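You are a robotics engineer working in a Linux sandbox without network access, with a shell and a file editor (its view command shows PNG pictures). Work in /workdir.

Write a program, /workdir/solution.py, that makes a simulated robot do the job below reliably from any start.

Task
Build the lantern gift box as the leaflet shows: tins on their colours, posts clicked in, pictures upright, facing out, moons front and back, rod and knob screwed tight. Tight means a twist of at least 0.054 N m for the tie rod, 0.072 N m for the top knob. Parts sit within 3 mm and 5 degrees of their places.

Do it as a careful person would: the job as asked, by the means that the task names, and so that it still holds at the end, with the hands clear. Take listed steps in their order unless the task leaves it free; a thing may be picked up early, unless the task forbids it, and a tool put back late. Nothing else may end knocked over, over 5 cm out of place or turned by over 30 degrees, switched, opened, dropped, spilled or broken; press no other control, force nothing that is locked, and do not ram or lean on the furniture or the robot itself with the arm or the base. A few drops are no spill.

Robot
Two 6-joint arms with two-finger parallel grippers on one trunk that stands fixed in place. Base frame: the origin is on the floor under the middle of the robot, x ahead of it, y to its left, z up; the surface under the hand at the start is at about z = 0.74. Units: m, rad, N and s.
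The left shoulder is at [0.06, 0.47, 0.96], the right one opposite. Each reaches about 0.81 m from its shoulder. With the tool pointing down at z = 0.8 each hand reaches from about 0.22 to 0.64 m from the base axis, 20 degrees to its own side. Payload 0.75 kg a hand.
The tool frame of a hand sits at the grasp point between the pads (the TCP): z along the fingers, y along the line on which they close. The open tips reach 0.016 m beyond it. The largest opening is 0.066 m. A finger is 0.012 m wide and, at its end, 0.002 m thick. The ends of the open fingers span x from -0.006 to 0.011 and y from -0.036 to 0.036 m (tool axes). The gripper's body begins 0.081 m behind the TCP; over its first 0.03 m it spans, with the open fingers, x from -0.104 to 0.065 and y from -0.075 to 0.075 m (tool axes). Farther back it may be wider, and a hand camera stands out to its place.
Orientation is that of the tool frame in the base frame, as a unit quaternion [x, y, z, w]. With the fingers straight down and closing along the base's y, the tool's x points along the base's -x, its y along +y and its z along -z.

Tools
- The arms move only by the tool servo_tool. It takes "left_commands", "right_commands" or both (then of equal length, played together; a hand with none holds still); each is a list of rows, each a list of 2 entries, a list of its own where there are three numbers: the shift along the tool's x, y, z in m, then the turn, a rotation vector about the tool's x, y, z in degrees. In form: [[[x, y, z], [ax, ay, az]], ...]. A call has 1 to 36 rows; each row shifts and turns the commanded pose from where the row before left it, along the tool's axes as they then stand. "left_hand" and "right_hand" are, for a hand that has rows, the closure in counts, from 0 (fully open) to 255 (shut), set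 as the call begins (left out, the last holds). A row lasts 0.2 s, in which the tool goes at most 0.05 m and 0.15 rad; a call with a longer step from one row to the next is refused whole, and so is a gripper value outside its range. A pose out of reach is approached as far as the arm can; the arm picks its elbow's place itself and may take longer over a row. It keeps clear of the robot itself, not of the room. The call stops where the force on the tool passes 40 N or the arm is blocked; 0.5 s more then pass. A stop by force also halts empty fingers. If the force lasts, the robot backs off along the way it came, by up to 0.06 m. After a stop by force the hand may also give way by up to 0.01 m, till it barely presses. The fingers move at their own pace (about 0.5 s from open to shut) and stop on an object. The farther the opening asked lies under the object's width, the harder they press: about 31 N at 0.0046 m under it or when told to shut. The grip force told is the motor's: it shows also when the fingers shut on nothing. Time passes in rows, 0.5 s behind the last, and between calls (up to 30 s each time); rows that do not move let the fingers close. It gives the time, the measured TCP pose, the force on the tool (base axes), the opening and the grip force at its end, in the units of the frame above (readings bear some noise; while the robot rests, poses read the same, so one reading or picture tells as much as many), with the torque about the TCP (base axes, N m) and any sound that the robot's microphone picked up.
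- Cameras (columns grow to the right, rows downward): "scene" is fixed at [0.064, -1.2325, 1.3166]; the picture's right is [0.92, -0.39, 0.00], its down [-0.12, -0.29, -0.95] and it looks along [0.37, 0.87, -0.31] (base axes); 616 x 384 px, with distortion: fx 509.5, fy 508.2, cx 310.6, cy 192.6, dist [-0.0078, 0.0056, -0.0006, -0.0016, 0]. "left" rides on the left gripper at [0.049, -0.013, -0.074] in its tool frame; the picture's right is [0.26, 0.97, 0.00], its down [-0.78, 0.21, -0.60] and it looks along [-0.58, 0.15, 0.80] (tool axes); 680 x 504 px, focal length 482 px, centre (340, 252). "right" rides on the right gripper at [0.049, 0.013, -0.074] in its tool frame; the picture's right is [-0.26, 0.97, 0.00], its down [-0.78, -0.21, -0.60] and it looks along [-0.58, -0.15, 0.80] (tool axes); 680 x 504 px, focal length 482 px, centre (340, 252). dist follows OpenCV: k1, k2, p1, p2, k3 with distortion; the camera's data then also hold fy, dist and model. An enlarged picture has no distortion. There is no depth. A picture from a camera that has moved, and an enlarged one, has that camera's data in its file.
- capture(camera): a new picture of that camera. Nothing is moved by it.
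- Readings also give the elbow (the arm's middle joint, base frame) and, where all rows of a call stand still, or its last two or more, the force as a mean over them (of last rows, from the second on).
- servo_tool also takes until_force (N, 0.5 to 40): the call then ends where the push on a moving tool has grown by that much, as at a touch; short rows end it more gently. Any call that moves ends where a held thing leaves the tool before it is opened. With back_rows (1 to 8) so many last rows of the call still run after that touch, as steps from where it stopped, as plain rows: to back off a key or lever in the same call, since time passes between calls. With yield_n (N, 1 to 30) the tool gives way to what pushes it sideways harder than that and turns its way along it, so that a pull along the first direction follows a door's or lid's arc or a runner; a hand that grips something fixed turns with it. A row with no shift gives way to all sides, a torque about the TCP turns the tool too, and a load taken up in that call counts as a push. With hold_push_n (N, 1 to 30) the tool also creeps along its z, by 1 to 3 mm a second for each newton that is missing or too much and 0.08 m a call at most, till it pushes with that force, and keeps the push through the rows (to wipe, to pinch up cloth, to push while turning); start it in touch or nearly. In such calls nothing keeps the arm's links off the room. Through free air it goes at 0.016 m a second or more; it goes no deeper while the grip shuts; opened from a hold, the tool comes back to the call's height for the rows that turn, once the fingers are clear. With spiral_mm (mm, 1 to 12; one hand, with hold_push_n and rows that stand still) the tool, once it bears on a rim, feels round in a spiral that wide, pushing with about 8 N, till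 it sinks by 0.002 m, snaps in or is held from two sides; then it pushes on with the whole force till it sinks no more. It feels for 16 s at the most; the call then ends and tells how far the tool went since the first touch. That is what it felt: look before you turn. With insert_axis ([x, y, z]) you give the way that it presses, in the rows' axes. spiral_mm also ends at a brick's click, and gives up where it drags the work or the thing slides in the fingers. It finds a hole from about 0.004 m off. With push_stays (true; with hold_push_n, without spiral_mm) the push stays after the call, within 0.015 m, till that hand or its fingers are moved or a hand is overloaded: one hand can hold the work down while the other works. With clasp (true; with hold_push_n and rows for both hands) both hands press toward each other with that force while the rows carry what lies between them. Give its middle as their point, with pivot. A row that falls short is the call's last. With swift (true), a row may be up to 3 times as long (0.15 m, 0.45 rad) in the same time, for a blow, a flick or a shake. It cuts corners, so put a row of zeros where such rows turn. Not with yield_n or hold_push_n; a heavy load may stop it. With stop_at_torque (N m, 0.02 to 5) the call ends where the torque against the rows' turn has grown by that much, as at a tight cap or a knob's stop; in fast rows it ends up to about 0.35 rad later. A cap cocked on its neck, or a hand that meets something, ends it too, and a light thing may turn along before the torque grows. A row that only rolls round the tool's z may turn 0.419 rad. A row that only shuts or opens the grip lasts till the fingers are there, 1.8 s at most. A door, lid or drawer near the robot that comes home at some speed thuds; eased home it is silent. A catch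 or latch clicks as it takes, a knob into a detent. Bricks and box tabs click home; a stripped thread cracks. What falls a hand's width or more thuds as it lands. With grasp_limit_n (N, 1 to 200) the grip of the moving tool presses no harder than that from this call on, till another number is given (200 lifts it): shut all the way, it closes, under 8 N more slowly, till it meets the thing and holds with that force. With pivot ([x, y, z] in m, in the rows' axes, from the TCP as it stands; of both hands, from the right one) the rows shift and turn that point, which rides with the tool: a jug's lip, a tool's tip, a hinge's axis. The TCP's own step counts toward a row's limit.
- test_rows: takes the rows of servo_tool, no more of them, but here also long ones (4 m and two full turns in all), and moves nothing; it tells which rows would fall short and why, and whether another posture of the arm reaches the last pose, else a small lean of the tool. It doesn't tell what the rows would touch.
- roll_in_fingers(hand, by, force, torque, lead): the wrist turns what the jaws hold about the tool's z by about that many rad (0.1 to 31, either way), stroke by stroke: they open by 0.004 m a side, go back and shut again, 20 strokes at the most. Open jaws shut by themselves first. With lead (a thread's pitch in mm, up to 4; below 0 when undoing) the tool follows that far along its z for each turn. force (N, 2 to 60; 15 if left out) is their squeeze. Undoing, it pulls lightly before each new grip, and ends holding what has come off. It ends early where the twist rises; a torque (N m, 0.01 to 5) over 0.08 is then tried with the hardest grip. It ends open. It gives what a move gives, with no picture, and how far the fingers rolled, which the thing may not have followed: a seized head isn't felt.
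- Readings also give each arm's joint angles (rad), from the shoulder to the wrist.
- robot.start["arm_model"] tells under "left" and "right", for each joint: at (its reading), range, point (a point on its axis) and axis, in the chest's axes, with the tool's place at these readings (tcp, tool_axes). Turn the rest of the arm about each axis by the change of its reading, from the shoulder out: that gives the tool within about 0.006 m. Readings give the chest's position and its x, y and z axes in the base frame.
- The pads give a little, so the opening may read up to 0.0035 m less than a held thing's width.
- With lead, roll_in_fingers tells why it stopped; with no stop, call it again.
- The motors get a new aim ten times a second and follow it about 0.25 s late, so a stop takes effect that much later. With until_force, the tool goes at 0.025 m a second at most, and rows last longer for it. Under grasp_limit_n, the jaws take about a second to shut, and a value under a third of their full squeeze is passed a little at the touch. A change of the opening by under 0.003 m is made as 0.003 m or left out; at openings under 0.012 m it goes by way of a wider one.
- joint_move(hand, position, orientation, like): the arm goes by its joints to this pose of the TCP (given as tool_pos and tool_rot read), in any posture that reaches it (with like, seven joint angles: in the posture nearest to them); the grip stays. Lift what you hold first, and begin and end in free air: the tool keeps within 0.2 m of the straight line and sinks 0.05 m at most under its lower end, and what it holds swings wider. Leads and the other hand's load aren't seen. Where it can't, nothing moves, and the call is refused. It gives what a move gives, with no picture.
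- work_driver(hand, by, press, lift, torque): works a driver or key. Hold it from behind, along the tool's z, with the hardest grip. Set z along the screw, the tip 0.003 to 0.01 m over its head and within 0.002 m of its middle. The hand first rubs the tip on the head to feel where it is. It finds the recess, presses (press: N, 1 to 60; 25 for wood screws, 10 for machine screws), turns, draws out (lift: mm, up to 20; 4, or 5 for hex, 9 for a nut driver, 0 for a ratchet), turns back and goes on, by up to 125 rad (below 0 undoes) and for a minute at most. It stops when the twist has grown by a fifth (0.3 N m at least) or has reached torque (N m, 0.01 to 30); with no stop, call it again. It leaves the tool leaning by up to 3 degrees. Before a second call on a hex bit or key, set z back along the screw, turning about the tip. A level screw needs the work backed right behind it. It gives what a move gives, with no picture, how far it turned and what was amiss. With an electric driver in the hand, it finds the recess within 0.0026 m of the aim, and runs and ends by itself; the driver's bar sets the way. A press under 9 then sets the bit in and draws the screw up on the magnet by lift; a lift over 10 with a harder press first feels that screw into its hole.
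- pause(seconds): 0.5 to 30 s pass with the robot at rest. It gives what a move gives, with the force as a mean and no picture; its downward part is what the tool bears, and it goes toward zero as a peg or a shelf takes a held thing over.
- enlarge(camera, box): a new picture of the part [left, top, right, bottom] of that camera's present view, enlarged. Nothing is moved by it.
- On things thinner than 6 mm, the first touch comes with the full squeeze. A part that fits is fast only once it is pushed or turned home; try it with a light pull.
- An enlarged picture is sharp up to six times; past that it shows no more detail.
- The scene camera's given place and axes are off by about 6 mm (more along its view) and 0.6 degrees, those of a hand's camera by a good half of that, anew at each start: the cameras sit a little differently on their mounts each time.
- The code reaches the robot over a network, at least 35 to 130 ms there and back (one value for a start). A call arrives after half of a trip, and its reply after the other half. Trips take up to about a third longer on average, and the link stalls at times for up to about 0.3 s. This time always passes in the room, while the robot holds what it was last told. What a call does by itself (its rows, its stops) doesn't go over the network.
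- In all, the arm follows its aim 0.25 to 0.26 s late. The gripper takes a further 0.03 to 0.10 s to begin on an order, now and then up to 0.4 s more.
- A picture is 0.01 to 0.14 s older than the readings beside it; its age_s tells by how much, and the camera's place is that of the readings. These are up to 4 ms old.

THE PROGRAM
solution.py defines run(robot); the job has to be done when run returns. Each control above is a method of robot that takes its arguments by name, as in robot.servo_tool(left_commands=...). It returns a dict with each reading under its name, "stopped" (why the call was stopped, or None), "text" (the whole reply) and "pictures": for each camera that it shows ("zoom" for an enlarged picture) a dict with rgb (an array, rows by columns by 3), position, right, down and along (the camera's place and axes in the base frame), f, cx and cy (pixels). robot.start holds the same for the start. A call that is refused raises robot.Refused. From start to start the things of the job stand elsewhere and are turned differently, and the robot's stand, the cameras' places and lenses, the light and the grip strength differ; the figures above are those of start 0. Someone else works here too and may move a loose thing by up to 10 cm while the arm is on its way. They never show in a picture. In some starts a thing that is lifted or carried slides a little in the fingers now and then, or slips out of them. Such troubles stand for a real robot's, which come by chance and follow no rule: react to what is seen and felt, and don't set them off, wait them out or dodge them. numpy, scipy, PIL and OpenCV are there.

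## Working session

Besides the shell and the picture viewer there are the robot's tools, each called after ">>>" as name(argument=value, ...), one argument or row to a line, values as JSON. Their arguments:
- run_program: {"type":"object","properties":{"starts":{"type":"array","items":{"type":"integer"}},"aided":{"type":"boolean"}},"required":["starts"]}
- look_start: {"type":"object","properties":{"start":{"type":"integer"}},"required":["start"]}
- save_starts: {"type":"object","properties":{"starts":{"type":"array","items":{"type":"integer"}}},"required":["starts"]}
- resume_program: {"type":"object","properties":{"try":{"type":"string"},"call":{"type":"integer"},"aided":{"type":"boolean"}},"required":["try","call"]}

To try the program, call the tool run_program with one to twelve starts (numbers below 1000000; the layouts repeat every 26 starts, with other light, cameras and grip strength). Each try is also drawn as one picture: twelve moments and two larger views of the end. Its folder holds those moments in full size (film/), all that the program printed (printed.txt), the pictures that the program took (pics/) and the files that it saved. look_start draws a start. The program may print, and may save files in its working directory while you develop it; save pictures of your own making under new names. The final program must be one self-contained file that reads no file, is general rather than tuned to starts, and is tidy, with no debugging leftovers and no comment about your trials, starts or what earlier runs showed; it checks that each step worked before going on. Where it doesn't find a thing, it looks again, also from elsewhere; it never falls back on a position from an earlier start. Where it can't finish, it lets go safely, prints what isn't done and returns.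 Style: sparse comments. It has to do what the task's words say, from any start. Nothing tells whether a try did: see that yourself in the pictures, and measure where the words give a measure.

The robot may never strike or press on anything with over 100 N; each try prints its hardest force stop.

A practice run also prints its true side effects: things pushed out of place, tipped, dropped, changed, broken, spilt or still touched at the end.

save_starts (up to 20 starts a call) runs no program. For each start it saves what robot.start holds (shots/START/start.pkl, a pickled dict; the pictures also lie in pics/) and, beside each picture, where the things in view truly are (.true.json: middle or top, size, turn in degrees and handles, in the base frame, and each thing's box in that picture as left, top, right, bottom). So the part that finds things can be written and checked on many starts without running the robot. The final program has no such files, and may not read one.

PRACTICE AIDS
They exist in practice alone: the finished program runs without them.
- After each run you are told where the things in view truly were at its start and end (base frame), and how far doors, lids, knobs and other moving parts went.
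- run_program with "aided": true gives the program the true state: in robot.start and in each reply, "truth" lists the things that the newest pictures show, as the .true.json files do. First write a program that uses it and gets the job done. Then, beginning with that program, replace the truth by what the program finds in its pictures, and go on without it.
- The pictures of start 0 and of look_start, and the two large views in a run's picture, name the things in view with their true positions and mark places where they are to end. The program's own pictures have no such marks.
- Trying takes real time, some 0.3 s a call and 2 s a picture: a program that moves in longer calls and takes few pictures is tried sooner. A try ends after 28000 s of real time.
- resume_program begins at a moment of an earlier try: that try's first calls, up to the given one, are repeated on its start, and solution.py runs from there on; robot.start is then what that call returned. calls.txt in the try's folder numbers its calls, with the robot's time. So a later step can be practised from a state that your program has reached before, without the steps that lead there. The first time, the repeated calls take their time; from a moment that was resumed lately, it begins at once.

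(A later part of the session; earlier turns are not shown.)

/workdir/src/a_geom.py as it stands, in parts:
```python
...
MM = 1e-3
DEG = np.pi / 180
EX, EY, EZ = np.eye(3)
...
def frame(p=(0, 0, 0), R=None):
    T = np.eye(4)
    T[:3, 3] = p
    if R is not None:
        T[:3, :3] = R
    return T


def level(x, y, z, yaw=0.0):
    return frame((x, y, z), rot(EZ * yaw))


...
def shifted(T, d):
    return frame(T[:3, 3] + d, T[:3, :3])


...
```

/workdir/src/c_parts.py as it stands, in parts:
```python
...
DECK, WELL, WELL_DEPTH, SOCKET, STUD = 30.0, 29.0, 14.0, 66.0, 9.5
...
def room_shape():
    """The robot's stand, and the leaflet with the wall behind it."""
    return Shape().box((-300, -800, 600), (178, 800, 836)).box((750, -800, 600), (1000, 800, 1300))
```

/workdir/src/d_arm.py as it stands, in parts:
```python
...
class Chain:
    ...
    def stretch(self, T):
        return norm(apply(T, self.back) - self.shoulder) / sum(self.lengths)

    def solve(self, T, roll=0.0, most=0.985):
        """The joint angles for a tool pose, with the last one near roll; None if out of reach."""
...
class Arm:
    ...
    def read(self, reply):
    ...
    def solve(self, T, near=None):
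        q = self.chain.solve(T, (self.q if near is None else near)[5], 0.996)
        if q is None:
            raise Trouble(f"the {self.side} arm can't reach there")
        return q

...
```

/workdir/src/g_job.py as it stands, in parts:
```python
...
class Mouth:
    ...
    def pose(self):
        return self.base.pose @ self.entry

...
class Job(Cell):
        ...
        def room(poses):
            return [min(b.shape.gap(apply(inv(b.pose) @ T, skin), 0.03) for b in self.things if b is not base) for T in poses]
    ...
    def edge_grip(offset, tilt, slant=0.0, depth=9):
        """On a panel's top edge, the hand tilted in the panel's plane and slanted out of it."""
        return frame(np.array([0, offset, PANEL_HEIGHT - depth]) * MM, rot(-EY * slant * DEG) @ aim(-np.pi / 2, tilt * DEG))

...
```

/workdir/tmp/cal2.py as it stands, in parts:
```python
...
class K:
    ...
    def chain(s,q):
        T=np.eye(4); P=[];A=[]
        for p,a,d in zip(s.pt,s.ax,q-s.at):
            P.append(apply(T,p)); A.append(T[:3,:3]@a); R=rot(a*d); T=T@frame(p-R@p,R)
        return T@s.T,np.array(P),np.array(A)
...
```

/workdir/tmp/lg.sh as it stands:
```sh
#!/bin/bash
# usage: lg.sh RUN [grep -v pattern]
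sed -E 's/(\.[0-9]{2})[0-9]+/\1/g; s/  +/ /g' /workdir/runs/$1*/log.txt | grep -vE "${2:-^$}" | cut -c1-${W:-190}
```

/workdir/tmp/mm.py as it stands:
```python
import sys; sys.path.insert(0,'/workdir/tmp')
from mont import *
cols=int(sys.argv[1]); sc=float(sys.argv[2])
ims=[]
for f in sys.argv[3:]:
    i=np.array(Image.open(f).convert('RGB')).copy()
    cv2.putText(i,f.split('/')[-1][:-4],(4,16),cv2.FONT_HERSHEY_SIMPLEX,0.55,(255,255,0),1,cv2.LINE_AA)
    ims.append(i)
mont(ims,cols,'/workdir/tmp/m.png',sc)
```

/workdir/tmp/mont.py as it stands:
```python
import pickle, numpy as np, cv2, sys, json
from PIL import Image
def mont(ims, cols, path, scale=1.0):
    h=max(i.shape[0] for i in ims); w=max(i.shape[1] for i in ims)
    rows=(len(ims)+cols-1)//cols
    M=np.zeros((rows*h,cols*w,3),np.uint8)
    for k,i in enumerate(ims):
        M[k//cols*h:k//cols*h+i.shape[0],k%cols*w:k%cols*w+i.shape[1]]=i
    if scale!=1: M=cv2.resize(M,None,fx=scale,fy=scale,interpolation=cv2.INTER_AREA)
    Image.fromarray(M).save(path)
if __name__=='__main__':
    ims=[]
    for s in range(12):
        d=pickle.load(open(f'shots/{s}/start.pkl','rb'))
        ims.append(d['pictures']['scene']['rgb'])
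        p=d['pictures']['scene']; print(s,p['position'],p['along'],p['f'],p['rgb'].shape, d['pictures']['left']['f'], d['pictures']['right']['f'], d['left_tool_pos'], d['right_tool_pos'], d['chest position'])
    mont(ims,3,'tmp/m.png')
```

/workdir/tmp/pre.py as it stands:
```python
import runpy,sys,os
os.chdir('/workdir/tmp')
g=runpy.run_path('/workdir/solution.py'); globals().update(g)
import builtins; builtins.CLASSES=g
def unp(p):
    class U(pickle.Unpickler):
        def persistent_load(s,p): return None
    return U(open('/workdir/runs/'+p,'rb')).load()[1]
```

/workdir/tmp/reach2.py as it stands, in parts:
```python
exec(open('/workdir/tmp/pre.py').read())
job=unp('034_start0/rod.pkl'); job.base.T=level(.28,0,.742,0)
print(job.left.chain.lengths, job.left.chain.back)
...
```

View /workdir/tmp/m.png

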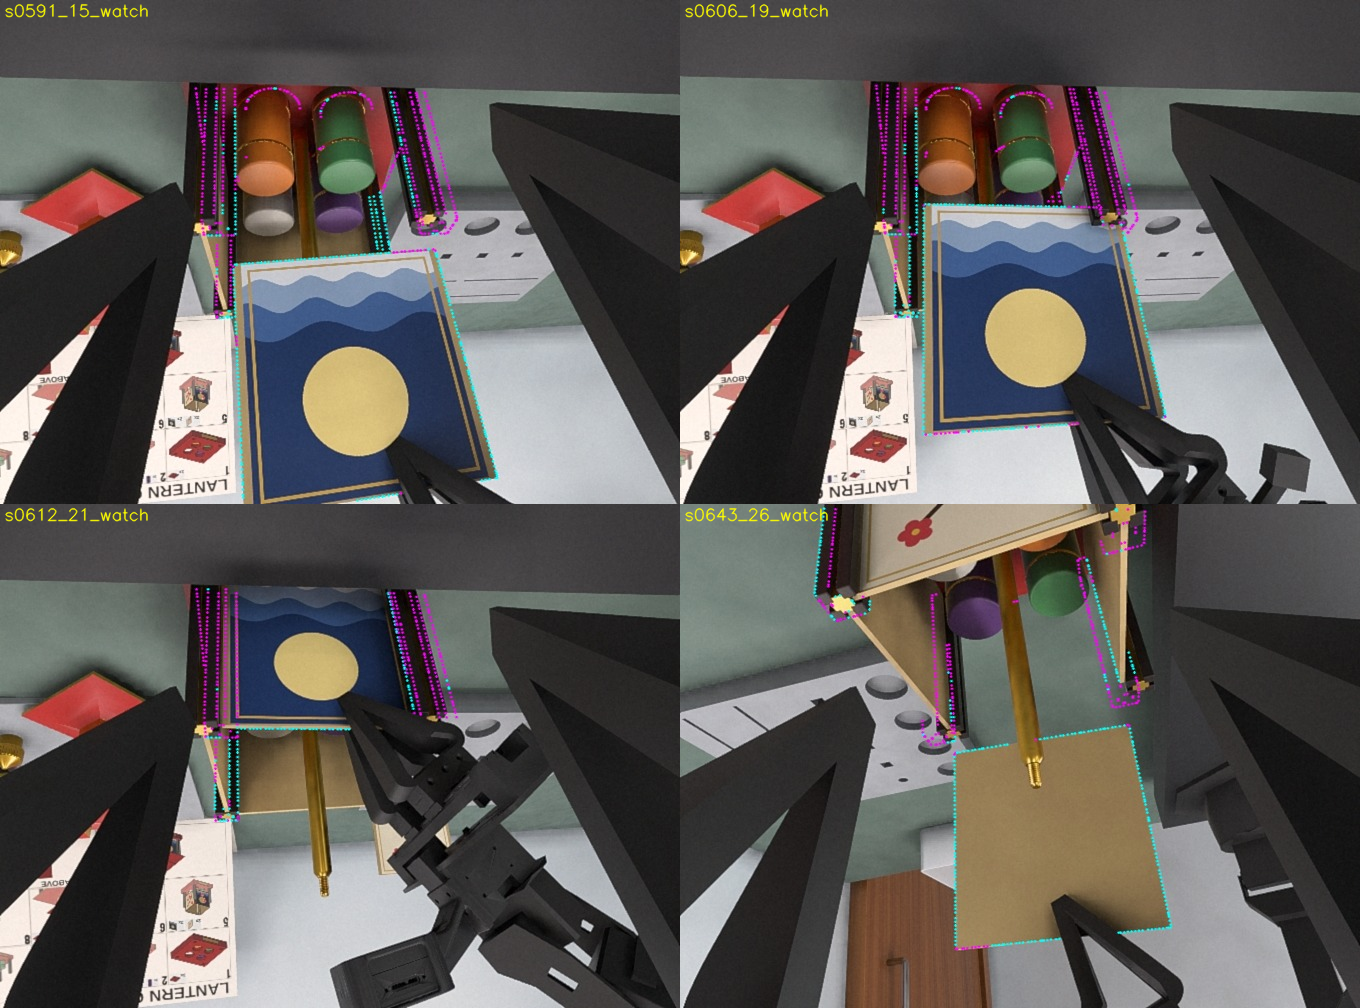

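```bash
cd /workdir && tmp/lg.sh 037 | sed -n '/^\[543\]/,/^\[564\]/p' ; python tmp/mm.py 2 1.0 runs/037_start0/s0554_8_watch.jpg runs/037_start0/s0560_10_watch.jpg runs/037_start0/s0554_9_watch.jpg runs/037_start0/s0560_11_watch.jpg
```

```text
[543] watch panel [(173, 0.91), (67, 0.89), (191, 0.92), (0, 0.0)] [-0.78 0.17 0.18 0.05 0.04 0.1 ] [ 1.11 -0.12 -0.91 -0. -0.03 0.06] doubt [0.27 0.53 0.45]
[547] settle 3 [-0.63 1.11 -1.23] [ 0.33 0.06 -0.09]
[548] push [-1.5 0. -2. 0. 3. 0. ] [ 0.3 0. -2. ] -> [-2.06 0.23 -5.13 0.08 3.59 0.16] [-2.4 13.2 -2.7]
[550] watch panel [(162, 0.98), (69, 0.89), (186, 0.90), (0, 0.0)] [ 0.05 0.17 0.15 -0.02 0.01 -0.14] [-0.25 0.14 0.13 0.01 -0.06 -0.15] doubt [0.23 0.37 0.36]
[550] seen [-1.97 0.16 -5.46 0.03 3.61 0.41]
[551] push [ 0.5 0. -7. 0. 3. 0. ] [ 1.5 0. -1.5] -> [ 0.46 -0.9 -5.93 -0. 3.21 -0.13] [ -0.1 -15.7 4. ]
[552] push [ 0.5 0. -9. 0. 0.5 0. ] [ 1.2 0. -2. ] -> [ 1.21 -0.87 -8.24 0.21 0.79 -0.05] [ 2.6 -13.2 1.4]
[554] watch panel [(157, 0.96), (67, 0.89), (186, 0.89), (0, 0.0)] [-0.03 0.09 0.08 -0.1 0.53 0.07] [-0.11 -0.3 -0.53 0.01 -0.03 0.04] doubt [0.25 0.41 0.38]
[554] seen [ 0.45 -0.6 -8.25 0.31 1.32 -0.07]
[555] push [ 0. 0. -25. 0. 0. 0.] [ 0. 0. -2.] -> [ 0.33 -0.7 -22.86 -0.15 0.53 0.71] [ 2.2 -8.6 1.8]
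[556] push [ 0. 0. -50. 0. 0. 0.] [ 0. 0. -2.] -> [ 0.46 -1.49 -47.54 0.02 0.49 0.53] [0. 0.3 4.3]
[557] push [ 0. 0. -90. 0. 0. 0.] [ 0. 0. -2.] -> [ 0.01 -2.69 -84.12 0.05 0.5 0.77] [-2.4 2.5 5.3]
[558] push [ 0. 0. -130. 0. 0. 0.] [ 0. 0. -2.] -> [ 0.02 -3.88 -125.1 -0.04 0.13 1.11] [-2.5 4.2 6.3]
[560] watch panel [(65, 0.95), (31, 0.88), (50, 0.32), (0, 0.0)] [ 0.28 0.03 0.06 -0.23 -0.8 -0.01] [ 0.96 -0.06 0.3 0.02 0.07 -0.18] doubt [0.88 0.44 0.44]
[560] seen [ 1.76 -2.11 -124.66 0.01 -0.66 1.46]
[563] SAVED panel0 real 77
[563] PANEL 3 [ 0.22 -0. 0.77]
[563] choose panel (48, 7.0, 78) pick z [ 0.19 -0.42 -0.89] at [ 0. 40. 119.]
[563] grip 40 25 15
[566] take panel (146, 0.94) [-0.19 -0.33 0.18 -0.04 0.1 -0.1 ]
[569] settle 3 [ 0.89 -0.15 -1.72] [-0.13 0.02 -0.26]
[572] settle 2 [ 0.51 0.96 -0.25] [-0.11 -0.07 0.24]
[573] gripped 7.0 [ 0.58 -2.5 -0.25 0.44 0. -0.11]
[574] lifted 2.2 [-1.2 0.1 -3.4]
[575] spot [0.29 0.28 0.74] 0.0
[577] inspect panel 1.9 (80, 1.0) [-1.52 -0.02 -0.28 0.07 0. -0.02] [0.66 0.26 1.32 0.09 0.62 0.18]
[579] settle 1 [-0.54 -0.77 0.66] [-0.04 -0.01 -0.07]
[584] settle 2 [0.45 0.47 1.14] [-0.01 -0.17 0.42]
[587] inspect panel 1.9 (62, 0.83) [-2.17 0.05 0.49 -0.12 0.23 -0.05] [0.58 0.26 1.03 0.12 0.55 0.27]
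[588] viewpoint 0.93 False [[ 0.86 0.16 -0.48]
 [-0.01 -0.05 1.05]]
[591] watch panel [(179, 0.91), (64, 0.88), (6, 0.06), (0, 0.0)] [-2.38 0.2 1.2 -0.04 0.03 -0.08] [ 0.83 3.13 0.33 -0.02 0.01 -0.95] doubt [0.49 0.23 0.36]
[595] settle 3 [-3.18 0.4 -0.17] [-0.05 0.38 -0.08]
[596] push [-1.5 0. -2. 0. 3. 0. ] [ 0.3 0. -2. ] -> [-2.35 -0.7 -0.13 -0.08 3.32 -0.09] [ 0. -2.3 8. ]
[597] push [-1.5 2.5 -2. 0. 3. 0. ] [ 0.3 0.62 -2. ] -> [-0.89 2.54 -0.06 0.14 3.13 0.23] [ 5. -6.1 1.6]
[598] push [-1.5 -2.5 -2. 0. 3. 0. ] [ 0.3 -0.62 -2. ] -> [-1.76 -0.71 -0.38 0.03 3.04 -0.16] [-4.7 5.1 1.8]
[599] push [-1.5 3.5 -2. 0. 3. 0. ] [ 0.3 0.88 -2. ] -> [-0.11 5.01 -0.34 0.52 3.19 0.24] [ 4.2 -5.5 1.6]
[600] push [-1.5 -3.5 -2. 0. 3. 0. ] [ 0.3 -0.88 -2. ] -> [-0.53 -3.8 -0.71 -0.56 2.83 -0.38] [-5.2 4.4 0.3]
[602] watch panel [(206, 0.93), (45, 0.63), (10, 0.10), (0, 0.0)] [-0.45 0.41 0.37 0.08 1.34 -0.45] [ 0.63 0.35 0.1 0.02 0.02 -0.14] doubt [0.33 0.21 0.56]
[602] seen [ 2.21 -2.91 0.1 -0.2 1.49 0.08]
[603] push [ 0.5 0. -7. 0. 3. 0. ] [ 1.5 0. -1.5] -> [ 5.33 -1.76 -8.47 0.08 2.26 -0.01] [ 3.2 -4.2 -0.6]
[604] push [ 0.5 0. -9. 0. 0.5 0. ] [ 1.2 0. -2. ] -> [ 7.86 -1.97 -13.4 -0.03 -0.91 -0.3 ] [-2.7 6. -2.3]
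[606] watch panel [(177, 0.86), (52, 0.75), (11, 0.11), (0, 0.0)] [-0.03 -0.12 0.39 -0.23 -0.17 0.4 ] [ 1.02 0.89 0.07 0.02 0.04 -0.75] doubt [0.39 0.21 0.38]
[606] seen [ 7.49 -1.09 -13.92 -0.45 -0.71 0.26]
[607] push [ 0. 0. -25. 0. 0. 0.] [ 0. 0. -2.] -> [ 0.67 -0.75 -25.8 0.36 -0.17 0.13] [0.5 0.7 2.7]
[608] push [ 0. 0. -50. 0. 0. 0.] [ 0. 0. -2.] -> [ -0.32 -1.24 -50.54 0.22 -0.29 -0.08] [ 0.5 -1.1 2.8]
[609] push [ 0. 0. -90. 0. 0. 0.] [ 0. 0. -2.] -> [ -3.98 -0.84 -90.36 0.2 0.2 -0.44] [ 1.1 -1.1 2.8]
[610] push [ 0. 0. -130. 0. 0. 0.] [ 0. 0. -2.] -> [ -5. -0.92 -130.27 0.29 0.19 -0.4 ] [ 1.6 -1.3 4. ]
[612] watch panel [(64, 0.98), (21, 0.91), (0, 0.0), (0, 0.0)] [-1.97 0.07 1.93 0.06 -0.02 0.32] [-0.82 0.15 -0.13 0.02 -0.04 -0.13] doubt [1.23 0.64 0.57]
[612] seen [ -8.79 -1.2 -130.46 0.15 0.14 -0.56]
[615] SAVED panel3 real 135
[615] PANEL 2 [0.29 0.06 0.77]
[615] choose panel (60, 7.0, 64) pick z [ 0.15 -0.71 -0.69] at [ 0. 40. 119.]
[615] grip 40 45 15
[618] take panel (96, 0.79) [-0.4 0.03 -0.12 -0.68 1.03 1.53]
[621] settle 3 [ 0.11 3.31 -0.76] [-0.04 0.3 0.04]
[622] settle 0 [-0.32 1.19 1.41] [-0.11 0.27 0.16]
[623] gripped 5.19 [ 0.39 -2.32 2.42 0.62 0.06 -0.31]
[624] lifted 3.0 [ 1. -0.5 -4.4]
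[625] spot [0.29 0.28 0.74] 0.0
[627] inspect panel 1.9 (67, 1.0) [-1.63 -0.07 1.63 -0.05 -0.41 0.02] [3.03 0.26 3.03 0.11 1.33 0.23]
[630] settle 2 [0.71 0.02 0.71] [-0.13 -0.27 -0.06]
[636] settle 3 [-1.24 0.88 -0.57] [ 0.25 0.27 -0.01]
[639] inspect panel 1.9 (63, 0.95) [ 0.13 0.03 -0.28 -0.03 -0.31 -0.02] [3.69 0.26 2.29 0.1 1.71 0.23]
[640] viewpoint 0.9 False [[ 0.15 0.86 -0.48]
 [ 0.25 -0.22 1.08]]
[643] watch panel [(177, 0.92), (66, 1.0), (0, 0.0), (6, 0.10)] [-3.42 0.17 -0.96 0.12 -0.05 -0.05] [ 0.05 -0.84 0.14 -0.04 -0.06 0.08] doubt [0.25 0.29 0.46]
[644] settle 0 [-1.05 -0.15 0.04] [ 0.01 0.26 -0. ]
[645] push [-1.5 0. -2. 0. 3. 0. ] [ 0.3 0. -2. ] -> [-1.37 -1.4 -0.67 -0.31 3. -0.03] [-1.9 0.9 7.1]
[646] push [-1.5 2.5 -2. 0. 3. 0. ] [ 0.3 0.62 -2. ] -> [-1.98 1.55 -1.15 -0.38 3.1 0.02] [ 2.9 -8.6 4.2]
[647] push [-1.5 -2.5 -2. 0. 3. 0. ] [ 0.3 -0.62 -2. ] -> [-2.22 -3.05 -1.46 -0.43 3.11 0.08] [-3.8 7.3 2.7]
[648] push [-1.5 3.5 -2. 0. 3. 0. ] [ 0.3 0.88 -2. ] -> [-2.73 3.7 -1.55 -0.32 3.28 0.25] [ 2.3 -8.3 4.1]
[649] push [-1.5 -3.5 -2. 0. 3. 0. ] [ 0.3 -0.88 -2. ] -> [-2.27 -4.83 -2.15 -0.5 3.25 0.03] [-4.4 7.6 3.7]
[651] watch panel [(121, 0.65), (30, 0.45), (0, 0.0), (6, 0.09)] [-0.76 0.15 -0.77 -0.01 1.67 0.25] [ 1.05 -0.43 -0.58 -0.06 -0.07 0.37] doubt [0.25 0.31 0.57]
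[651] seen [ 1.07 -4.44 0.82 -0.4 1.57 -0.55]
[652] push [ 0.5 0. -7. 0. 3. 0. ] [ 1.5 0. -1.5] -> [ 5.56 -1.07 0.32 -0.53 2.07 -0.14] [ 0.7 -5.5 5.5]
[653] push [ 0.5 0. -9. 0. 0.5 0. ] [ 1.2 0. -2. ] -> [ 7.15 -2.02 0.81 -0.89 -0.63 -0.16] [ 1.7 -5.2 8.8]
[654] push [ 0.5 0. -9. 0. 0.5 1.5] [ 1.2 0. -2. ] -> [ 4.8 -2.43 -0.68 -0.71 -0.54 1.19] [-3.9 6.2 7.3]
[655] push [ 0.5 0. -9. 0. 0.5 -1.5] [ 1.2 0. -2. ] -> [ 4.64 -1.98 -0.91 -0.88 -0.26 -1.32] [ 0.8 -5.3 6.8]
[656] push [ 0.5 0. -9. 0. 0.5 2.5] [ 1.2 0. -2. ] -> [ 4.83 -1.7 -0.97 -0.66 -0.28 2.35] [-2.3 6.6 7. ]
[657] push [ 0.5 0. -9. 0. 0.5 -2.5] [ 1.2 0. -2. ] -> [ 4.3 -1.96 -1.18 -0.7 -0.25 -2.45] [ 0.6 -6.5 7.6]
[659] watch panel [(170, 0.89), (65, 0.98), (0, 0.0), (7, 0.11)] [-0.26 -0.08 0.93 0.16 2.41 -0.22] [-0.96 -0.12 0.38 -0.01 -0.05 -0.35] doubt [0.21 0.27 0.59]
[659] seen [ 9.24 -2.06 0.47 -0.72 -2.62 -1.82]
[663] watch panel [(183, 0.93), (66, 1.0), (0, 0.0), (6, 0.1)] [ 0.22 -0.05 -0.08 -0.15 0.01 -0.01] [-0.23 0.09 0.05 -0.03 -0.05 -0.02] doubt [0.23 0.27 0.44]
[667] settle 3 [1.23 0.31 0.07] [ 0.06 -0.11 0.07]
[668] push [-1.5 0. -2. 0. 3. 0. ] [ 0.3 0. -2. ] -> [-1.95 -2.7 -0.25 -0.6 3.13 0.18] [-0.6 -1.5 7.4]
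[669] push [-1.5 2.5 -2. 0. 3. 0. ] [ 0.3 0.62 -2. ] -> [-1.9 -0.52 -0.42 -0.47 3.01 0.25] [ 2.5 -10. 3.7]
[670] push [-1.5 -2.5 -2. 0. 3. 0. ] [ 0.3 -0.62 -2. ] -> [-1.95 -4.24 -0.73 -0.66 3.12 0.31] [-3.5 7.8 0.7]
[671] push [-1.5 3.5 -2. 0. 3. 0. ] [ 0.3 0.88 -2. ] -> [-1.62 4.56 -0.99 -0.32 3.09 0.6 ] [ 2.1 -6.9 2.5]
[672] push [-1.5 -3.5 -2. 0. 3. 0. ] [ 0.3 -0.88 -2. ] -> [-0.86 -5.79 -1.14 -0.77 3.21 0.51] [-3. 8. 0.1]
[674] watch panel [(153, 0.81), (53, 0.81), (0, 0.0), (8, 0.11)] [-0.25 0.31 -0.69 0.24 0.75 -0.39] [ 1.01 0.08 -0.46 -0.03 -0.04 0.27] doubt [0.23 0.3 0.48]
[674] seen [ 0.49 -4.6 0.73 -0.67 2.46 0.7 ]
[675] push [ 0.5 0. -7. 0. 3. 0. ] [ 1.5 0. -1.5] -> [ 1.73 -3.52 0.46 -0.78 2.19 -0.16] [-1.6 -6.2 5.6]
[676] push [ 0.5 0. -9. 0. 0.5 0. ] [ 1.2 0. -2. ] -> [ 8.29 -0.91 0.86 -0.83 -0.53 0.55] [ 1.6 -5.5 6.7]
[677] push [ 0.5 0. -9. 0. 0.5 1.5] [ 1.2 0. -2. ] -> [ 8.1 -1.43 0.51 -0.48 -0.83 1.57] [-2.9 8. 5.8]
[678] push [ 0.5 0. -9. 0. 0.5 -1.5] [ 1.2 0. -2. ] -> [ 7.66 0.02 0.5 -1. -0.66 -0.74] [ 1. -6.2 5.9]
[679] push [ 0.5 0. -9. 0. 0.5 2.5] [ 1.2 0. -2. ] -> [ 7.2 -0.36 0.12 -0.68 -0.64 2.53] [-2. 6.8 4.7]
[680] push [ 0.5 0. -9. 0. 0.5 -2.5] [ 1.2 0. -2. ] -> [ 6.92 -1.15 -0.23 -0.89 -0.3 -1.87] [ 2.1 -7.4 6.1]
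[682] watch panel [(175, 0.90), (65, 0.97), (0, 0.0), (7, 0.12)] [-0.41 -0.2 0.61 0.21 1.28 0.31] [-0.53 0.1 0.36 0.01 -0.09 -0.25] doubt [0.22 0.27 0.57]
[682] seen [ 9.12 -1.05 0.31 -0.57 -1.56 -1.82]
[686] watch panel [(178, 0.90), (66, 1.0), (0, 0.0), (7, 0.12)] [-0.08 -0.12 -0.28 -0.41 -0.04 0.05] [-0.41 0.15 0.09 -0. -0.04 0.02] doubt [0.25 0.28 0.48]
[689] settle 2 [ 0.83 -0.21 -1.2 ] [ 0.12 0.06 -0.13]
[690] push [-1.5 0. -2. 0. 3. 0. ] [ 0.3 0. -2. ] -> [-0.4 -2.38 -0.14 -0.35 2.82 0.14] [-1.5 1.2 5.8]
[691] push [-1.5 2.5 -2. 0. 3. 0. ] [ 0.3 0.62 -2. ] -> [-0.52 1.13 -0.34 -0.33 2.85 0.24] [ 3.1 -9. 3.4]
[692] push [-1.5 -2.5 -2. 0. 3. 0. ] [ 0.3 -0.62 -2. ] -> [-0.1 -4.75 -0.6 -0.44 2.93 0.33] [-2.7 9.3 0.7]
[693] push [-1.5 3.5 -2. 0. 3. 0. ] [ 0.3 0.88 -2. ] -> [-0.64 4.18 -0.77 0.02 2.91 0.66] [ 2.2 -6.6 1.2]
[694] push [-1.5 -3.5 -2. 0. 3. 0. ] [ 0.3 -0.88 -2. ] -> [-0.78 -6.51 -0.9 -0.71 3.12 0.44] [-4.1 8.4 -1.4]
[696] watch panel [(173, 0.90), (66, 1.0), (0, 0.0), (1, 0.01)] [ 0.12 0.16 0.28 0.8 0.84 -0.06] [ 0.03 -0.42 0.25 -0.05 -0.05 -0.08] doubt [0.22 0.29 0.5 ]
[696] seen [ 1.39 -4.62 -0.41 0.04 2.23 0.83]
[697] push [ 0.5 0. -7. 0. 3. 0. ] [ 1.5 0. -1.5] -> [ 6.44 -1.32 -0.23 -0.36 1.96 -0.01] [ 2.2 -5.9 2.7]
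[698] push [ 0.5 0. -9. 0. 0.5 0. ] [ 1.2 0. -2. ] -> [ 8.57 -1.06 -0.15 -0.76 -0.66 0.32] [ 3.6 -6.9 6. ]
[699] push [ 0.5 0. -9. 0. 0.5 1.5] [ 1.2 0. -2. ] -> [ 8.16 -0.64 -0.52 -0.71 -0.58 1.75] [-2.3 5.6 3.9]
[700] push [ 0.5 0. -9. 0. 0.5 -1.5] [ 1.2 0. -2. ] -> [ 8.05 -0.69 -0.43 -0.8 -0.61 -0.91] [ 2.8 -7.4 4.6]
[701] push [ 0.5 0. -9. 0. 0.5 2.5] [ 1.2 0. -2. ] -> [ 7.61 -0.34 -0.76 -0.58 -0.58 2.86] [-1.8 7. 3.7]
[702] push [ 0.5 0. -9. 0. 0.5 -2.5] [ 1.2 0. -2. ] -> [ 7.88 -1.8 -0.85 -0.83 -0.43 -1.93] [ 0.9 -7.4 4.9]
[704] watch panel [(180, 0.90), (65, 1.0), (0, 0.0), (7, 0.12)] [-0.21 -0.06 0.07 -0.43 0.7 0.05] [ 0.11 0.36 0.05 -0.01 -0.01 -0.01] doubt [0.23 0.27 0.56]
[704] seen [ 8.86 -2.61 -0.25 -1.28 -1.07 -2.09]
[708] watch panel [(175, 0.90), (66, 1.0), (0, 0.0), (7, 0.12)] [ 0.11 -0.13 -0.45 -0.34 -0.06 0. ] [-0.24 -0.16 -0.14 -0.02 -0.05 0.07] doubt [0.22 0.27 0.4 ]
[710] settle 1 [-0.46 -0.13 0.18] [0.05 0.19 0.04]
[711] push [-1.5 0. -2. 0. 3. 0. ] [ 0.3 0. -2. ] -> [-0.94 -1.89 0.08 -0.34 3.01 0.03] [-1.6 0.2 6.4]
[712] push [-1.5 2.5 -2. 0. 3. 0. ] [ 0.3 0.62 -2. ] -> [-0.85 1.14 -0.03 -0.47 2.97 0.09] [ 2.9 -8.6 4. ]
[713] push [-1.5 -2.5 -2. 0. 3. 0. ] [ 0.3 -0.62 -2. ] -> [-0.61 -3.81 -0.41 -0.49 3.05 0.18] [-3.1 8.8 1. ]
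[714] push [-1.5 3.5 -2. 0. 3. 0. ] [ 0.3 0.88 -2. ] -> [-1.41 3.78 -0.47 -0.26 3.01 0.32] [ 2.9 -8.8 4.2]
[715] push [-1.5 -3.5 -2. 0. 3. 0. ] [ 0.3 -0.88 -2. ] -> [-0.23 -4.25 -1.1 -0.36 3.14 0.38] [-2.8 8.6 -0.9]
[717] watch panel [(176, 0.93), (52, 0.77), (0, 0.0), (7, 0.10)] [ 0.2 0.33 0.47 0.31 0.9 -0.27] [ 1.14 0.48 0.06 -0.05 -0.05 -0.02] doubt [0.22 0.34 0.59]
[717] seen [ 1.42 -2.52 -0.55 -0.15 2.22 0.75]
[718] push [ 0.5 0. -7. 0. 3. 0. ] [ 1.5 0. -1.5] -> [ 5.54 -1.85 -0.81 -0.66 2.15 -0.07] [ 1.3 -6.9 4.3]
[719] push [ 0.5 0. -9. 0. 0.5 0. ] [ 1.2 0. -2. ] -> [ 6.79 -1.77 -0.6 -0.85 -0.24 0.06] [ 2.9 -5.7 7.2]
[720] push [ 0.5 0. -9. 0. 0.5 1.5] [ 1.2 0. -2. ] -> [ 6.48 -1.3 -0.86 -0.55 -0.54 1.56] [-2.4 5. 5.4]
[721] push [ 0.5 0. -9. 0. 0.5 -1.5] [ 1.2 0. -2. ] -> [ 6.06 -1.94 -1.01 -0.94 -0.36 -1.01] [ 1.9 -7.2 5.7]
[722] push [ 0.5 0. -9. 0. 0.5 2.5] [ 1.2 0. -2. ] -> [ 6.52 -1.22 -1.04 -0.37 -0.45 2.57] [-3.3 6.6 4.1]
[723] push [ 0.5 0. -9. 0. 0.5 -2.5] [ 1.2 0. -2. ] -> [ 5.83 -1.47 -1.33 -0.74 -0.34 -2.24] [ 2.4 -7.1 4.4]
[725] watch panel [(173, 0.90), (67, 1.0), (0, 0.0), (4, 0.06)] [-0.33 -0.28 0.01 -0.34 1.27 0.28] [-0.86 0.05 0.38 -0.03 -0.05 -0.13] doubt [0.2 0.3 0.57]
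[725] seen [ 7.97 -2.95 -0.23 -1.01 -1.6 -2.46]
[729] watch panel [(180, 0.92), (67, 1.0), (0, 0.0), (7, 0.1)] [ 0.09 -0.09 -0.42 -0.05 0.1 0.03] [ 0.08 -0.25 0.31 -0.05 -0.11 -0.07] doubt [0.23 0.3 0.46]
[733] settle 3 [ 1.84 0.99 -1.32] [ 0.17 -0.22 0.01]
[734] push [-1.5 0. -2. 0. 3. 0. ] [ 0.3 0. -2. ] -> [-0.95 -1.32 -0.66 -0.08 2.97 -0.13] [ 0.7 -4.5 10.2]
[735] push [-1.5 2.5 -2. 0. 3. 0. ] [ 0.3 0.62 -2. ] -> [-0.91 2.51 -0.64 0.18 2.93 0.08] [ 2.7 -8.8 2.8]
[736] push [-1.5 -2.5 -2. 0. 3. 0. ] [ 0.3 -0.62 -2. ] -> [-0.85 -1.75 -0.84 0.06 3.08 0.16] [-3.2 8.4 1.5]
[737] push [-1.5 3.5 -2. 0. 3. 0. ] [ 0.3 0.88 -2. ] -> [-0.38 4.29 -0.98 0.14 2.83 0.3 ] [ 4.1 -8.3 3.2]
[738] push [-1.5 -3.5 -2. 0. 3. 0. ] [ 0.3 -0.88 -2. ] -> [ 0.12 -2.07 -1.27 0.01 3.06 0.4 ] [-3.4 8.1 0.1]
[740] watch panel [(168, 0.90), (54, 0.79), (0, 0.0), (8, 0.10)] [ 0.23 0.37 0.49 0.4 0.61 -0.32] [ 1.4 0.82 0.15 -0. -0.07 0.06] doubt [0.23 0.39 0.78]
[740] seen [ 1.12 0.14 -1.26 0.29 2.49 0.75]
[741] push [ 0.5 0. -7. 0. 3. 0. ] [ 1.5 0. -1.5] -> [ 1.51 -1.61 -1.27 -0.17 2.29 -0.28] [ 0. -9. 4.8]
[742] push [ 0.5 0. -9. 0. 0.5 0. ] [ 1.2 0. -2. ] -> [ 7.62 1.18 -1.12 -0.39 -0.56 0.13] [ 3. -6.4 6.8]
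[743] push [ 0.5 0. -9. 0. 0.5 1.5] [ 1.2 0. -2. ] -> [ 8.05 1.92 -1.06 0.11 -0.66 1.53] [-3.6 6.6 4.7]
[744] push [ 0.5 0. -9. 0. 0.5 -1.5] [ 1.2 0. -2. ] -> [ 7.67 1.07 -1.39 -0.56 -0.6 -1.16] [ 1.9 -5.2 4.9]
[745] push [ 0.5 0. -9. 0. 0.5 2.5] [ 1.2 0. -2. ] -> [ 7.54 1.64 -1.36 -0.28 -0.6 2.46] [-2.9 7. 3. ]
[746] push [ 0.5 0. -9. 0. 0.5 -2.5] [ 1.2 0. -2. ] -> [ 7.08 1.63 -1.44 -0.25 -0.58 -2.05] [ 1.8 -5.8 4.4]
[748] watch panel [(167, 0.90), (66, 1.0), (0, 0.0), (6, 0.08)] [-0.14 -0.26 0.19 -0.27 0.73 0.31] [-1.26 -0.24 0.23 0.01 -0.07 -0.18] doubt [0.21 0.34 0.6 ]
[748] seen [ 8.54 -0.05 -1. -0.45 -1.3 -2.24]
[752] watch panel [(180, 0.92), (67, 1.0), (0, 0.0), (5, 0.07)] [-0.04 -0.13 -0.68 -0.1 0.06 0.02] [ 0.08 -0.03 -0.06 -0.06 -0.07 0. ] doubt [0.23 0.37 0.69]
[756] settle 3 [-0.18 -2.71 -0.19] [-0.22 -0.08 -0.03]
[757] push [-1.5 0. -2. 0. 3. 0. ] [ 0.3 0. -2. ] -> [-2.08 -2.36 -0.71 -0.38 2.98 -0.36] [-1.3 0.5 4.6]
[758] push [-1.5 2.5 -2. 0. 3. 0. ] [ 0.3 0.62 -2. ] -> [-1.84 2.16 -0.71 -0.02 3.1 -0.1 ] [ 3.4 -8.8 3.6]
[759] push [-1.5 -2.5 -2. 0. 3. 0. ] [ 0.3 -0.62 -2. ] -> [-1.21 -2.79 -1. -0.19 3.1 -0.21] [-3.3 8.3 -1.1]
[760] push [-1.5 3.5 -2. 0. 3. 0. ] [ 0.3 0.88 -2. ] -> [-0.3 3.78 -1.06 -0.05 2.96 -0.15] [ 3.3 -9.1 2.7]
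[761] push [-1.5 -3.5 -2. 0. 3. 0. ] [ 0.3 -0.88 -2. ] -> [-0.55 -4.16 -1.33 -0.37 3.1 -0.29] [-2.6 8.2 -1. ]
[763] watch panel [(172, 0.89), (67, 1.0), (0, 0.0), (0, 0.0)] [-0.39 0.13 -0.05 0.77 0.46 -0.1 ] [-0.44 -0.32 0.12 0.02 -0.02 0.15] doubt [0.22 0.47 0.76]
[763] seen [ 0.72 -2.88 -1.1 0.3 2.71 -0.18]
[764] push [ 0.5 0. -7. 0. 3. 0. ] [ 1.5 0. -1.5] -> [ 1.87 -3.94 -1.41 -0.58 2.11 -0.49] [ 0.9 -8.6 3.9]
[765] push [ 0.5 0. -9. 0. 0.5 0. ] [ 1.2 0. -2. ] -> [ 2.09 -4.28 -0.9 -0.99 -0.35 -0.47] [ 2.2 -5.7 6.2]
[766] push [ 0.5 0. -9. 0. 0.5 1.5] [ 1.2 0. -2. ] -> [ 2.85 -4.19 -0.83 -0.78 -0.39 0.95] [-3.8 5.8 3.8]
[767] push [ 0.5 0. -9. 0. 0.5 -1.5] [ 1.2 0. -2. ] -> [ 3.12 -4.54 -1.02 -0.89 -0.42 -1.73] [ 1.2 -8. 4.5]
[768] push [ 0.5 0. -9. 0. 0.5 2.5] [ 1.2 0. -2. ] -> [ 3.19 -3.81 -1.14 -0.53 -0.46 1.94] [-2.7 4. 3.7]
[769] push [ 0.5 0. -9. 0. 0.5 -2.5] [ 1.2 0. -2. ] -> [ 3.83 -3.03 -1.06 -0.84 -0.49 -2.43] [ 2.1 -8.6 5.6]
[771] watch panel [(176, 0.90), (66, 1.0), (0, 0.0), (0, 0.0)] [-0.11 -0.18 0.39 -1.45 0.28 0.18] [ 0. 0.39 -0.07 0. -0.03 -0.02] doubt [0.22 0.45 0.7 ]
[771] seen [ 3.79 -6.36 -0.94 -2.2 -0.76 -2.93]
```

View /workdir/tmp/m.png

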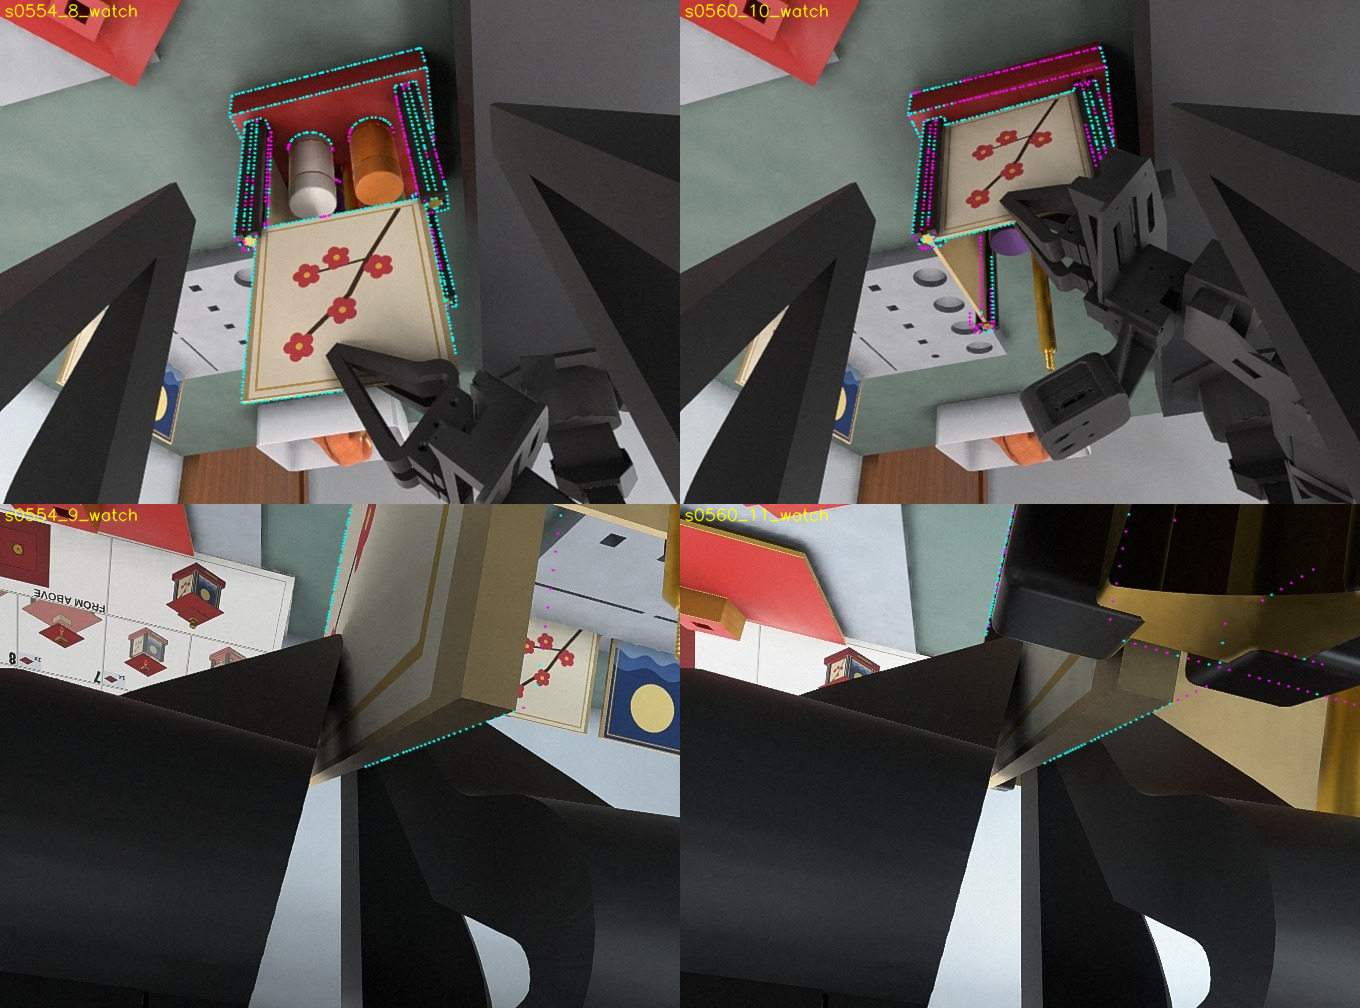

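```bash
cd /workdir && cat > tmp/reach3.py <<'E'
exec(open('/workdir/tmp/pre.py').read())
job=unp('034_start0/rod.pkl'); job.room.shape=room_shape(); arm=job.left
panel=job.panels[0]
job.things=[b for b in job.things if b not in job.panels]
for bx,by,yaw in ((.28,0,0),(.29,0,-8),(.30,0,-15),(.28,.02,0),(.29,.015,-8)):
    job.base.T=level(bx,by,.742,yaw*DEG)
    print('bench',bx,by,yaw)
    for k,name in enumerate(('near','right','far','left')):
        place=job.base.pose@level(0,0,0,k*np.pi/2)@frame(np.array([-SOCKET,0,DECK])*MM)
        res=[]
        for off,tilt,depth in itertools.product((-30,-15,0,15,30),(-45,-35,-25,-15,15,25,35,45),(9,)):
            G=Job.edge_grip(off,tilt,0,depth)
            Ts=[shifted(place@G,EZ*h) for h in (.008,.145)]
            qs=[arm.chain.solve(T,0,.985) for T in Ts]
            if any(q is None for q in qs): continue
            gap=job.gap(arm,qs[0],job.right.bodies,.012,.02,False)
            st=arm.chain.stretch(Ts[1])
            res.append((min(gap/MM,10)-100*max(0,st-.93)-3*max(abs(q[3]) for q in qs),off,tilt,depth,round(gap/MM,1),round(st,3),round(qs[0][3],2),round(qs[1][3],2),round(qs[1][4],2)))
        res.sort(reverse=True)
        print('  ',name,[tuple(float(x) for x in r[1:]) for r in res[:2]])
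print(arm.chain.lengths,arm.chain.back)
E
python tmp/reach3.py
```

```text
bench 0.28 0 0
   near [(15.0, 15.0, 9.0, 10.8, 0.839, 0.12, 0.1, 1.3), (30.0, 15.0, 9.0, 9.9, 0.82, 0.13, 0.1, 1.28)]
   right [(0.0, 45.0, 9.0, 9.8, 0.963, -0.82, -0.77, 1.54), (15.0, 35.0, 9.0, 11.8, 0.98, -0.63, -0.6, 1.65)]
   far [(-30.0, -15.0, 9.0, 12.1, 0.911, 0.18, 0.16, 1.44), (-15.0, -15.0, 9.0, 9.6, 0.929, 0.17, 0.15, 1.47)]
   left [(15.0, 15.0, 9.0, 11.3, 0.93, 0.21, 0.22, 1.84), (-30.0, -15.0, 9.0, 12.0, 0.833, -0.29, -0.25, 1.46)]
bench 0.29 0 -8
   near [(15.0, 15.0, 9.0, 10.8, 0.839, 0.17, 0.14, 1.33), (30.0, 15.0, 9.0, 9.9, 0.821, 0.18, 0.15, 1.31)]
   right [(0.0, 45.0, 9.0, 9.8, 0.933, -0.86, -0.76, 1.38), (15.0, 45.0, 9.0, 8.5, 0.927, -0.86, -0.77, 1.39)]
   far [(-15.0, -25.0, 9.0, 16.3, 0.914, 0.39, 0.32, 1.34), (-30.0, -25.0, 9.0, 10.1, 0.899, 0.4, 0.33, 1.32)]
   left [(-30.0, -15.0, 9.0, 12.0, 0.829, -0.27, -0.23, 1.41), (-15.0, -15.0, 9.0, 9.6, 0.839, -0.26, -0.23, 1.41)]
bench 0.3 0 -15
   near [(15.0, 15.0, 9.0, 10.8, 0.843, 0.21, 0.18, 1.36), (30.0, 15.0, 9.0, 9.9, 0.827, 0.22, 0.18, 1.34)]
   right [(15.0, 35.0, 9.0, 11.8, 0.929, -0.64, -0.55, 1.37), (0.0, 45.0, 9.0, 9.9, 0.907, -0.88, -0.74, 1.24)]
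   far [(-30.0, -25.0, 9.0, 10.1, 0.932, 0.42, 0.36, 1.43), (0.0, -35.0, 9.0, 20.0, 0.919, 0.63, 0.52, 1.28)]
   left [(-30.0, -15.0, 9.0, 12.0, 0.829, -0.25, -0.2, 1.37), (-15.0, -15.0, 9.0, 9.6, 0.843, -0.24, -0.2, 1.38)]
bench 0.28 0.02 0
   near [(15.0, 15.0, 9.0, 10.8, 0.814, 0.13, 0.1, 1.28), (30.0, 15.0, 9.0, 9.9, 0.794, 0.13, 0.1, 1.26)]
   right [(0.0, 45.0, 9.0, 9.8, 0.933, -0.84, -0.78, 1.48), (15.0, 35.0, 9.0, 11.8, 0.951, -0.64, -0.6, 1.56)]
   far [(-30.0, -15.0, 9.0, 12.1, 0.888, 0.19, 0.16, 1.4), (-15.0, -15.0, 9.0, 9.6, 0.905, 0.18, 0.16, 1.43)]
   left [(15.0, 15.0, 9.0, 11.3, 0.907, 0.21, 0.21, 1.8), (30.0, 15.0, 9.0, 9.8, 0.92, 0.21, 0.21, 1.83)]
bench 0.29 0.015 -8
   near [(15.0, 15.0, 9.0, 10.8, 0.82, 0.18, 0.14, 1.31), (30.0, 15.0, 9.0, 9.9, 0.803, 0.19, 0.15, 1.29)]
   right [(15.0, 35.0, 9.0, 11.8, 0.931, -0.65, -0.58, 1.44), (0.0, 45.0, 9.0, 9.8, 0.911, -0.87, -0.77, 1.34)]
   far [(-30.0, -15.0, 9.0, 12.1, 0.924, 0.22, 0.19, 1.49), (-15.0, -25.0, 9.0, 16.3, 0.897, 0.4, 0.33, 1.31)]
   left [(-30.0, -15.0, 9.0, 12.0, 0.809, -0.27, -0.23, 1.38), (-15.0, -15.0, 9.0, 9.6, 0.82, -0.27, -0.22, 1.39)]
(0.30588594279567666, 0.29996948178106386) [-0.   0.  -0.2]
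```

```bash
cd /workdir && ls runs/037_start0/pics | head -30 | tr '\n' ' '; python - <<'E'
import cv2,numpy as np,glob
def crop(f,x,y,r=32,k=6):
    i=cv2.imread(f); i=cv2.copyMakeBorder(i,r,r,r,r,cv2.BORDER_CONSTANT); return cv2.resize(i[y:y+2*r,x:x+2*r],None,fx=k,fy=k,interpolation=cv2.INTER_CUBIC)
fs=sorted(glob.glob('runs/037_start0/pics/*right.png')); print(len(fs),fs[:14])
E
```

```text
579_left.json 579_left.png 589_left.json 589_left.png 599_left.json 599_left.png 603_right.json 603_right.png 604_left.json 604_left.png 610_right.json 610_right.png 611_left.json 611_left.png 614_right.json 614_right.png 615_left.json 615_left.png 620_right.json 620_right.png 621_left.json 621_left.png 628_left.json 628_left.png 639_left.json 639_left.png 649_left.json 649_left.png 652_right.json 652_right.png 26 ['runs/037_start0/pics/603_right.png', 'runs/037_start0/pics/610_right.png', 'runs/037_start0/pics/614_right.png', 'runs/037_start0/pics/620_right.png', 'runs/037_start0/pics/652_right.png', 'runs/037_start0/pics/664_right.png', 'runs/037_start0/pics/668_right.png', 'runs/037_start0/pics/674_right.png', 'runs/037_start0/pics/706_right.png', 'runs/037_start0/pics/714_right.png', 'runs/037_start0/pics/722_right.png', 'runs/037_start0/pics/726_right.png', 'runs/037_start0/pics/737_right.png', 'runs/037_start0/pics/746_right.png']
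```

```bash
cd /workdir && python - <<'E'
import cv2,numpy as np,glob
def crop(n,x,y,r=28,k=6):
    i=cv2.imread(f'runs/037_start0/pics/{n}_right.png'); i=cv2.copyMakeBorder(i,r,r,r,r,cv2.BORDER_CONSTANT); return cv2.resize(i[y:y+2*r,x:x+2*r],None,fx=k,fy=k,interpolation=cv2.INTER_CUBIC)
a=[crop(603,250,240),crop(603,435,203),crop(603,450,298),crop(652,428,219)]
b=[crop(706,163,99),crop(706,270,231),crop(706,460,181),crop(706,355,268)]
cv2.imwrite('tmp/m.png',np.vstack([np.hstack(a),np.hstack(b)]))
E
```

```text
(no output)
```

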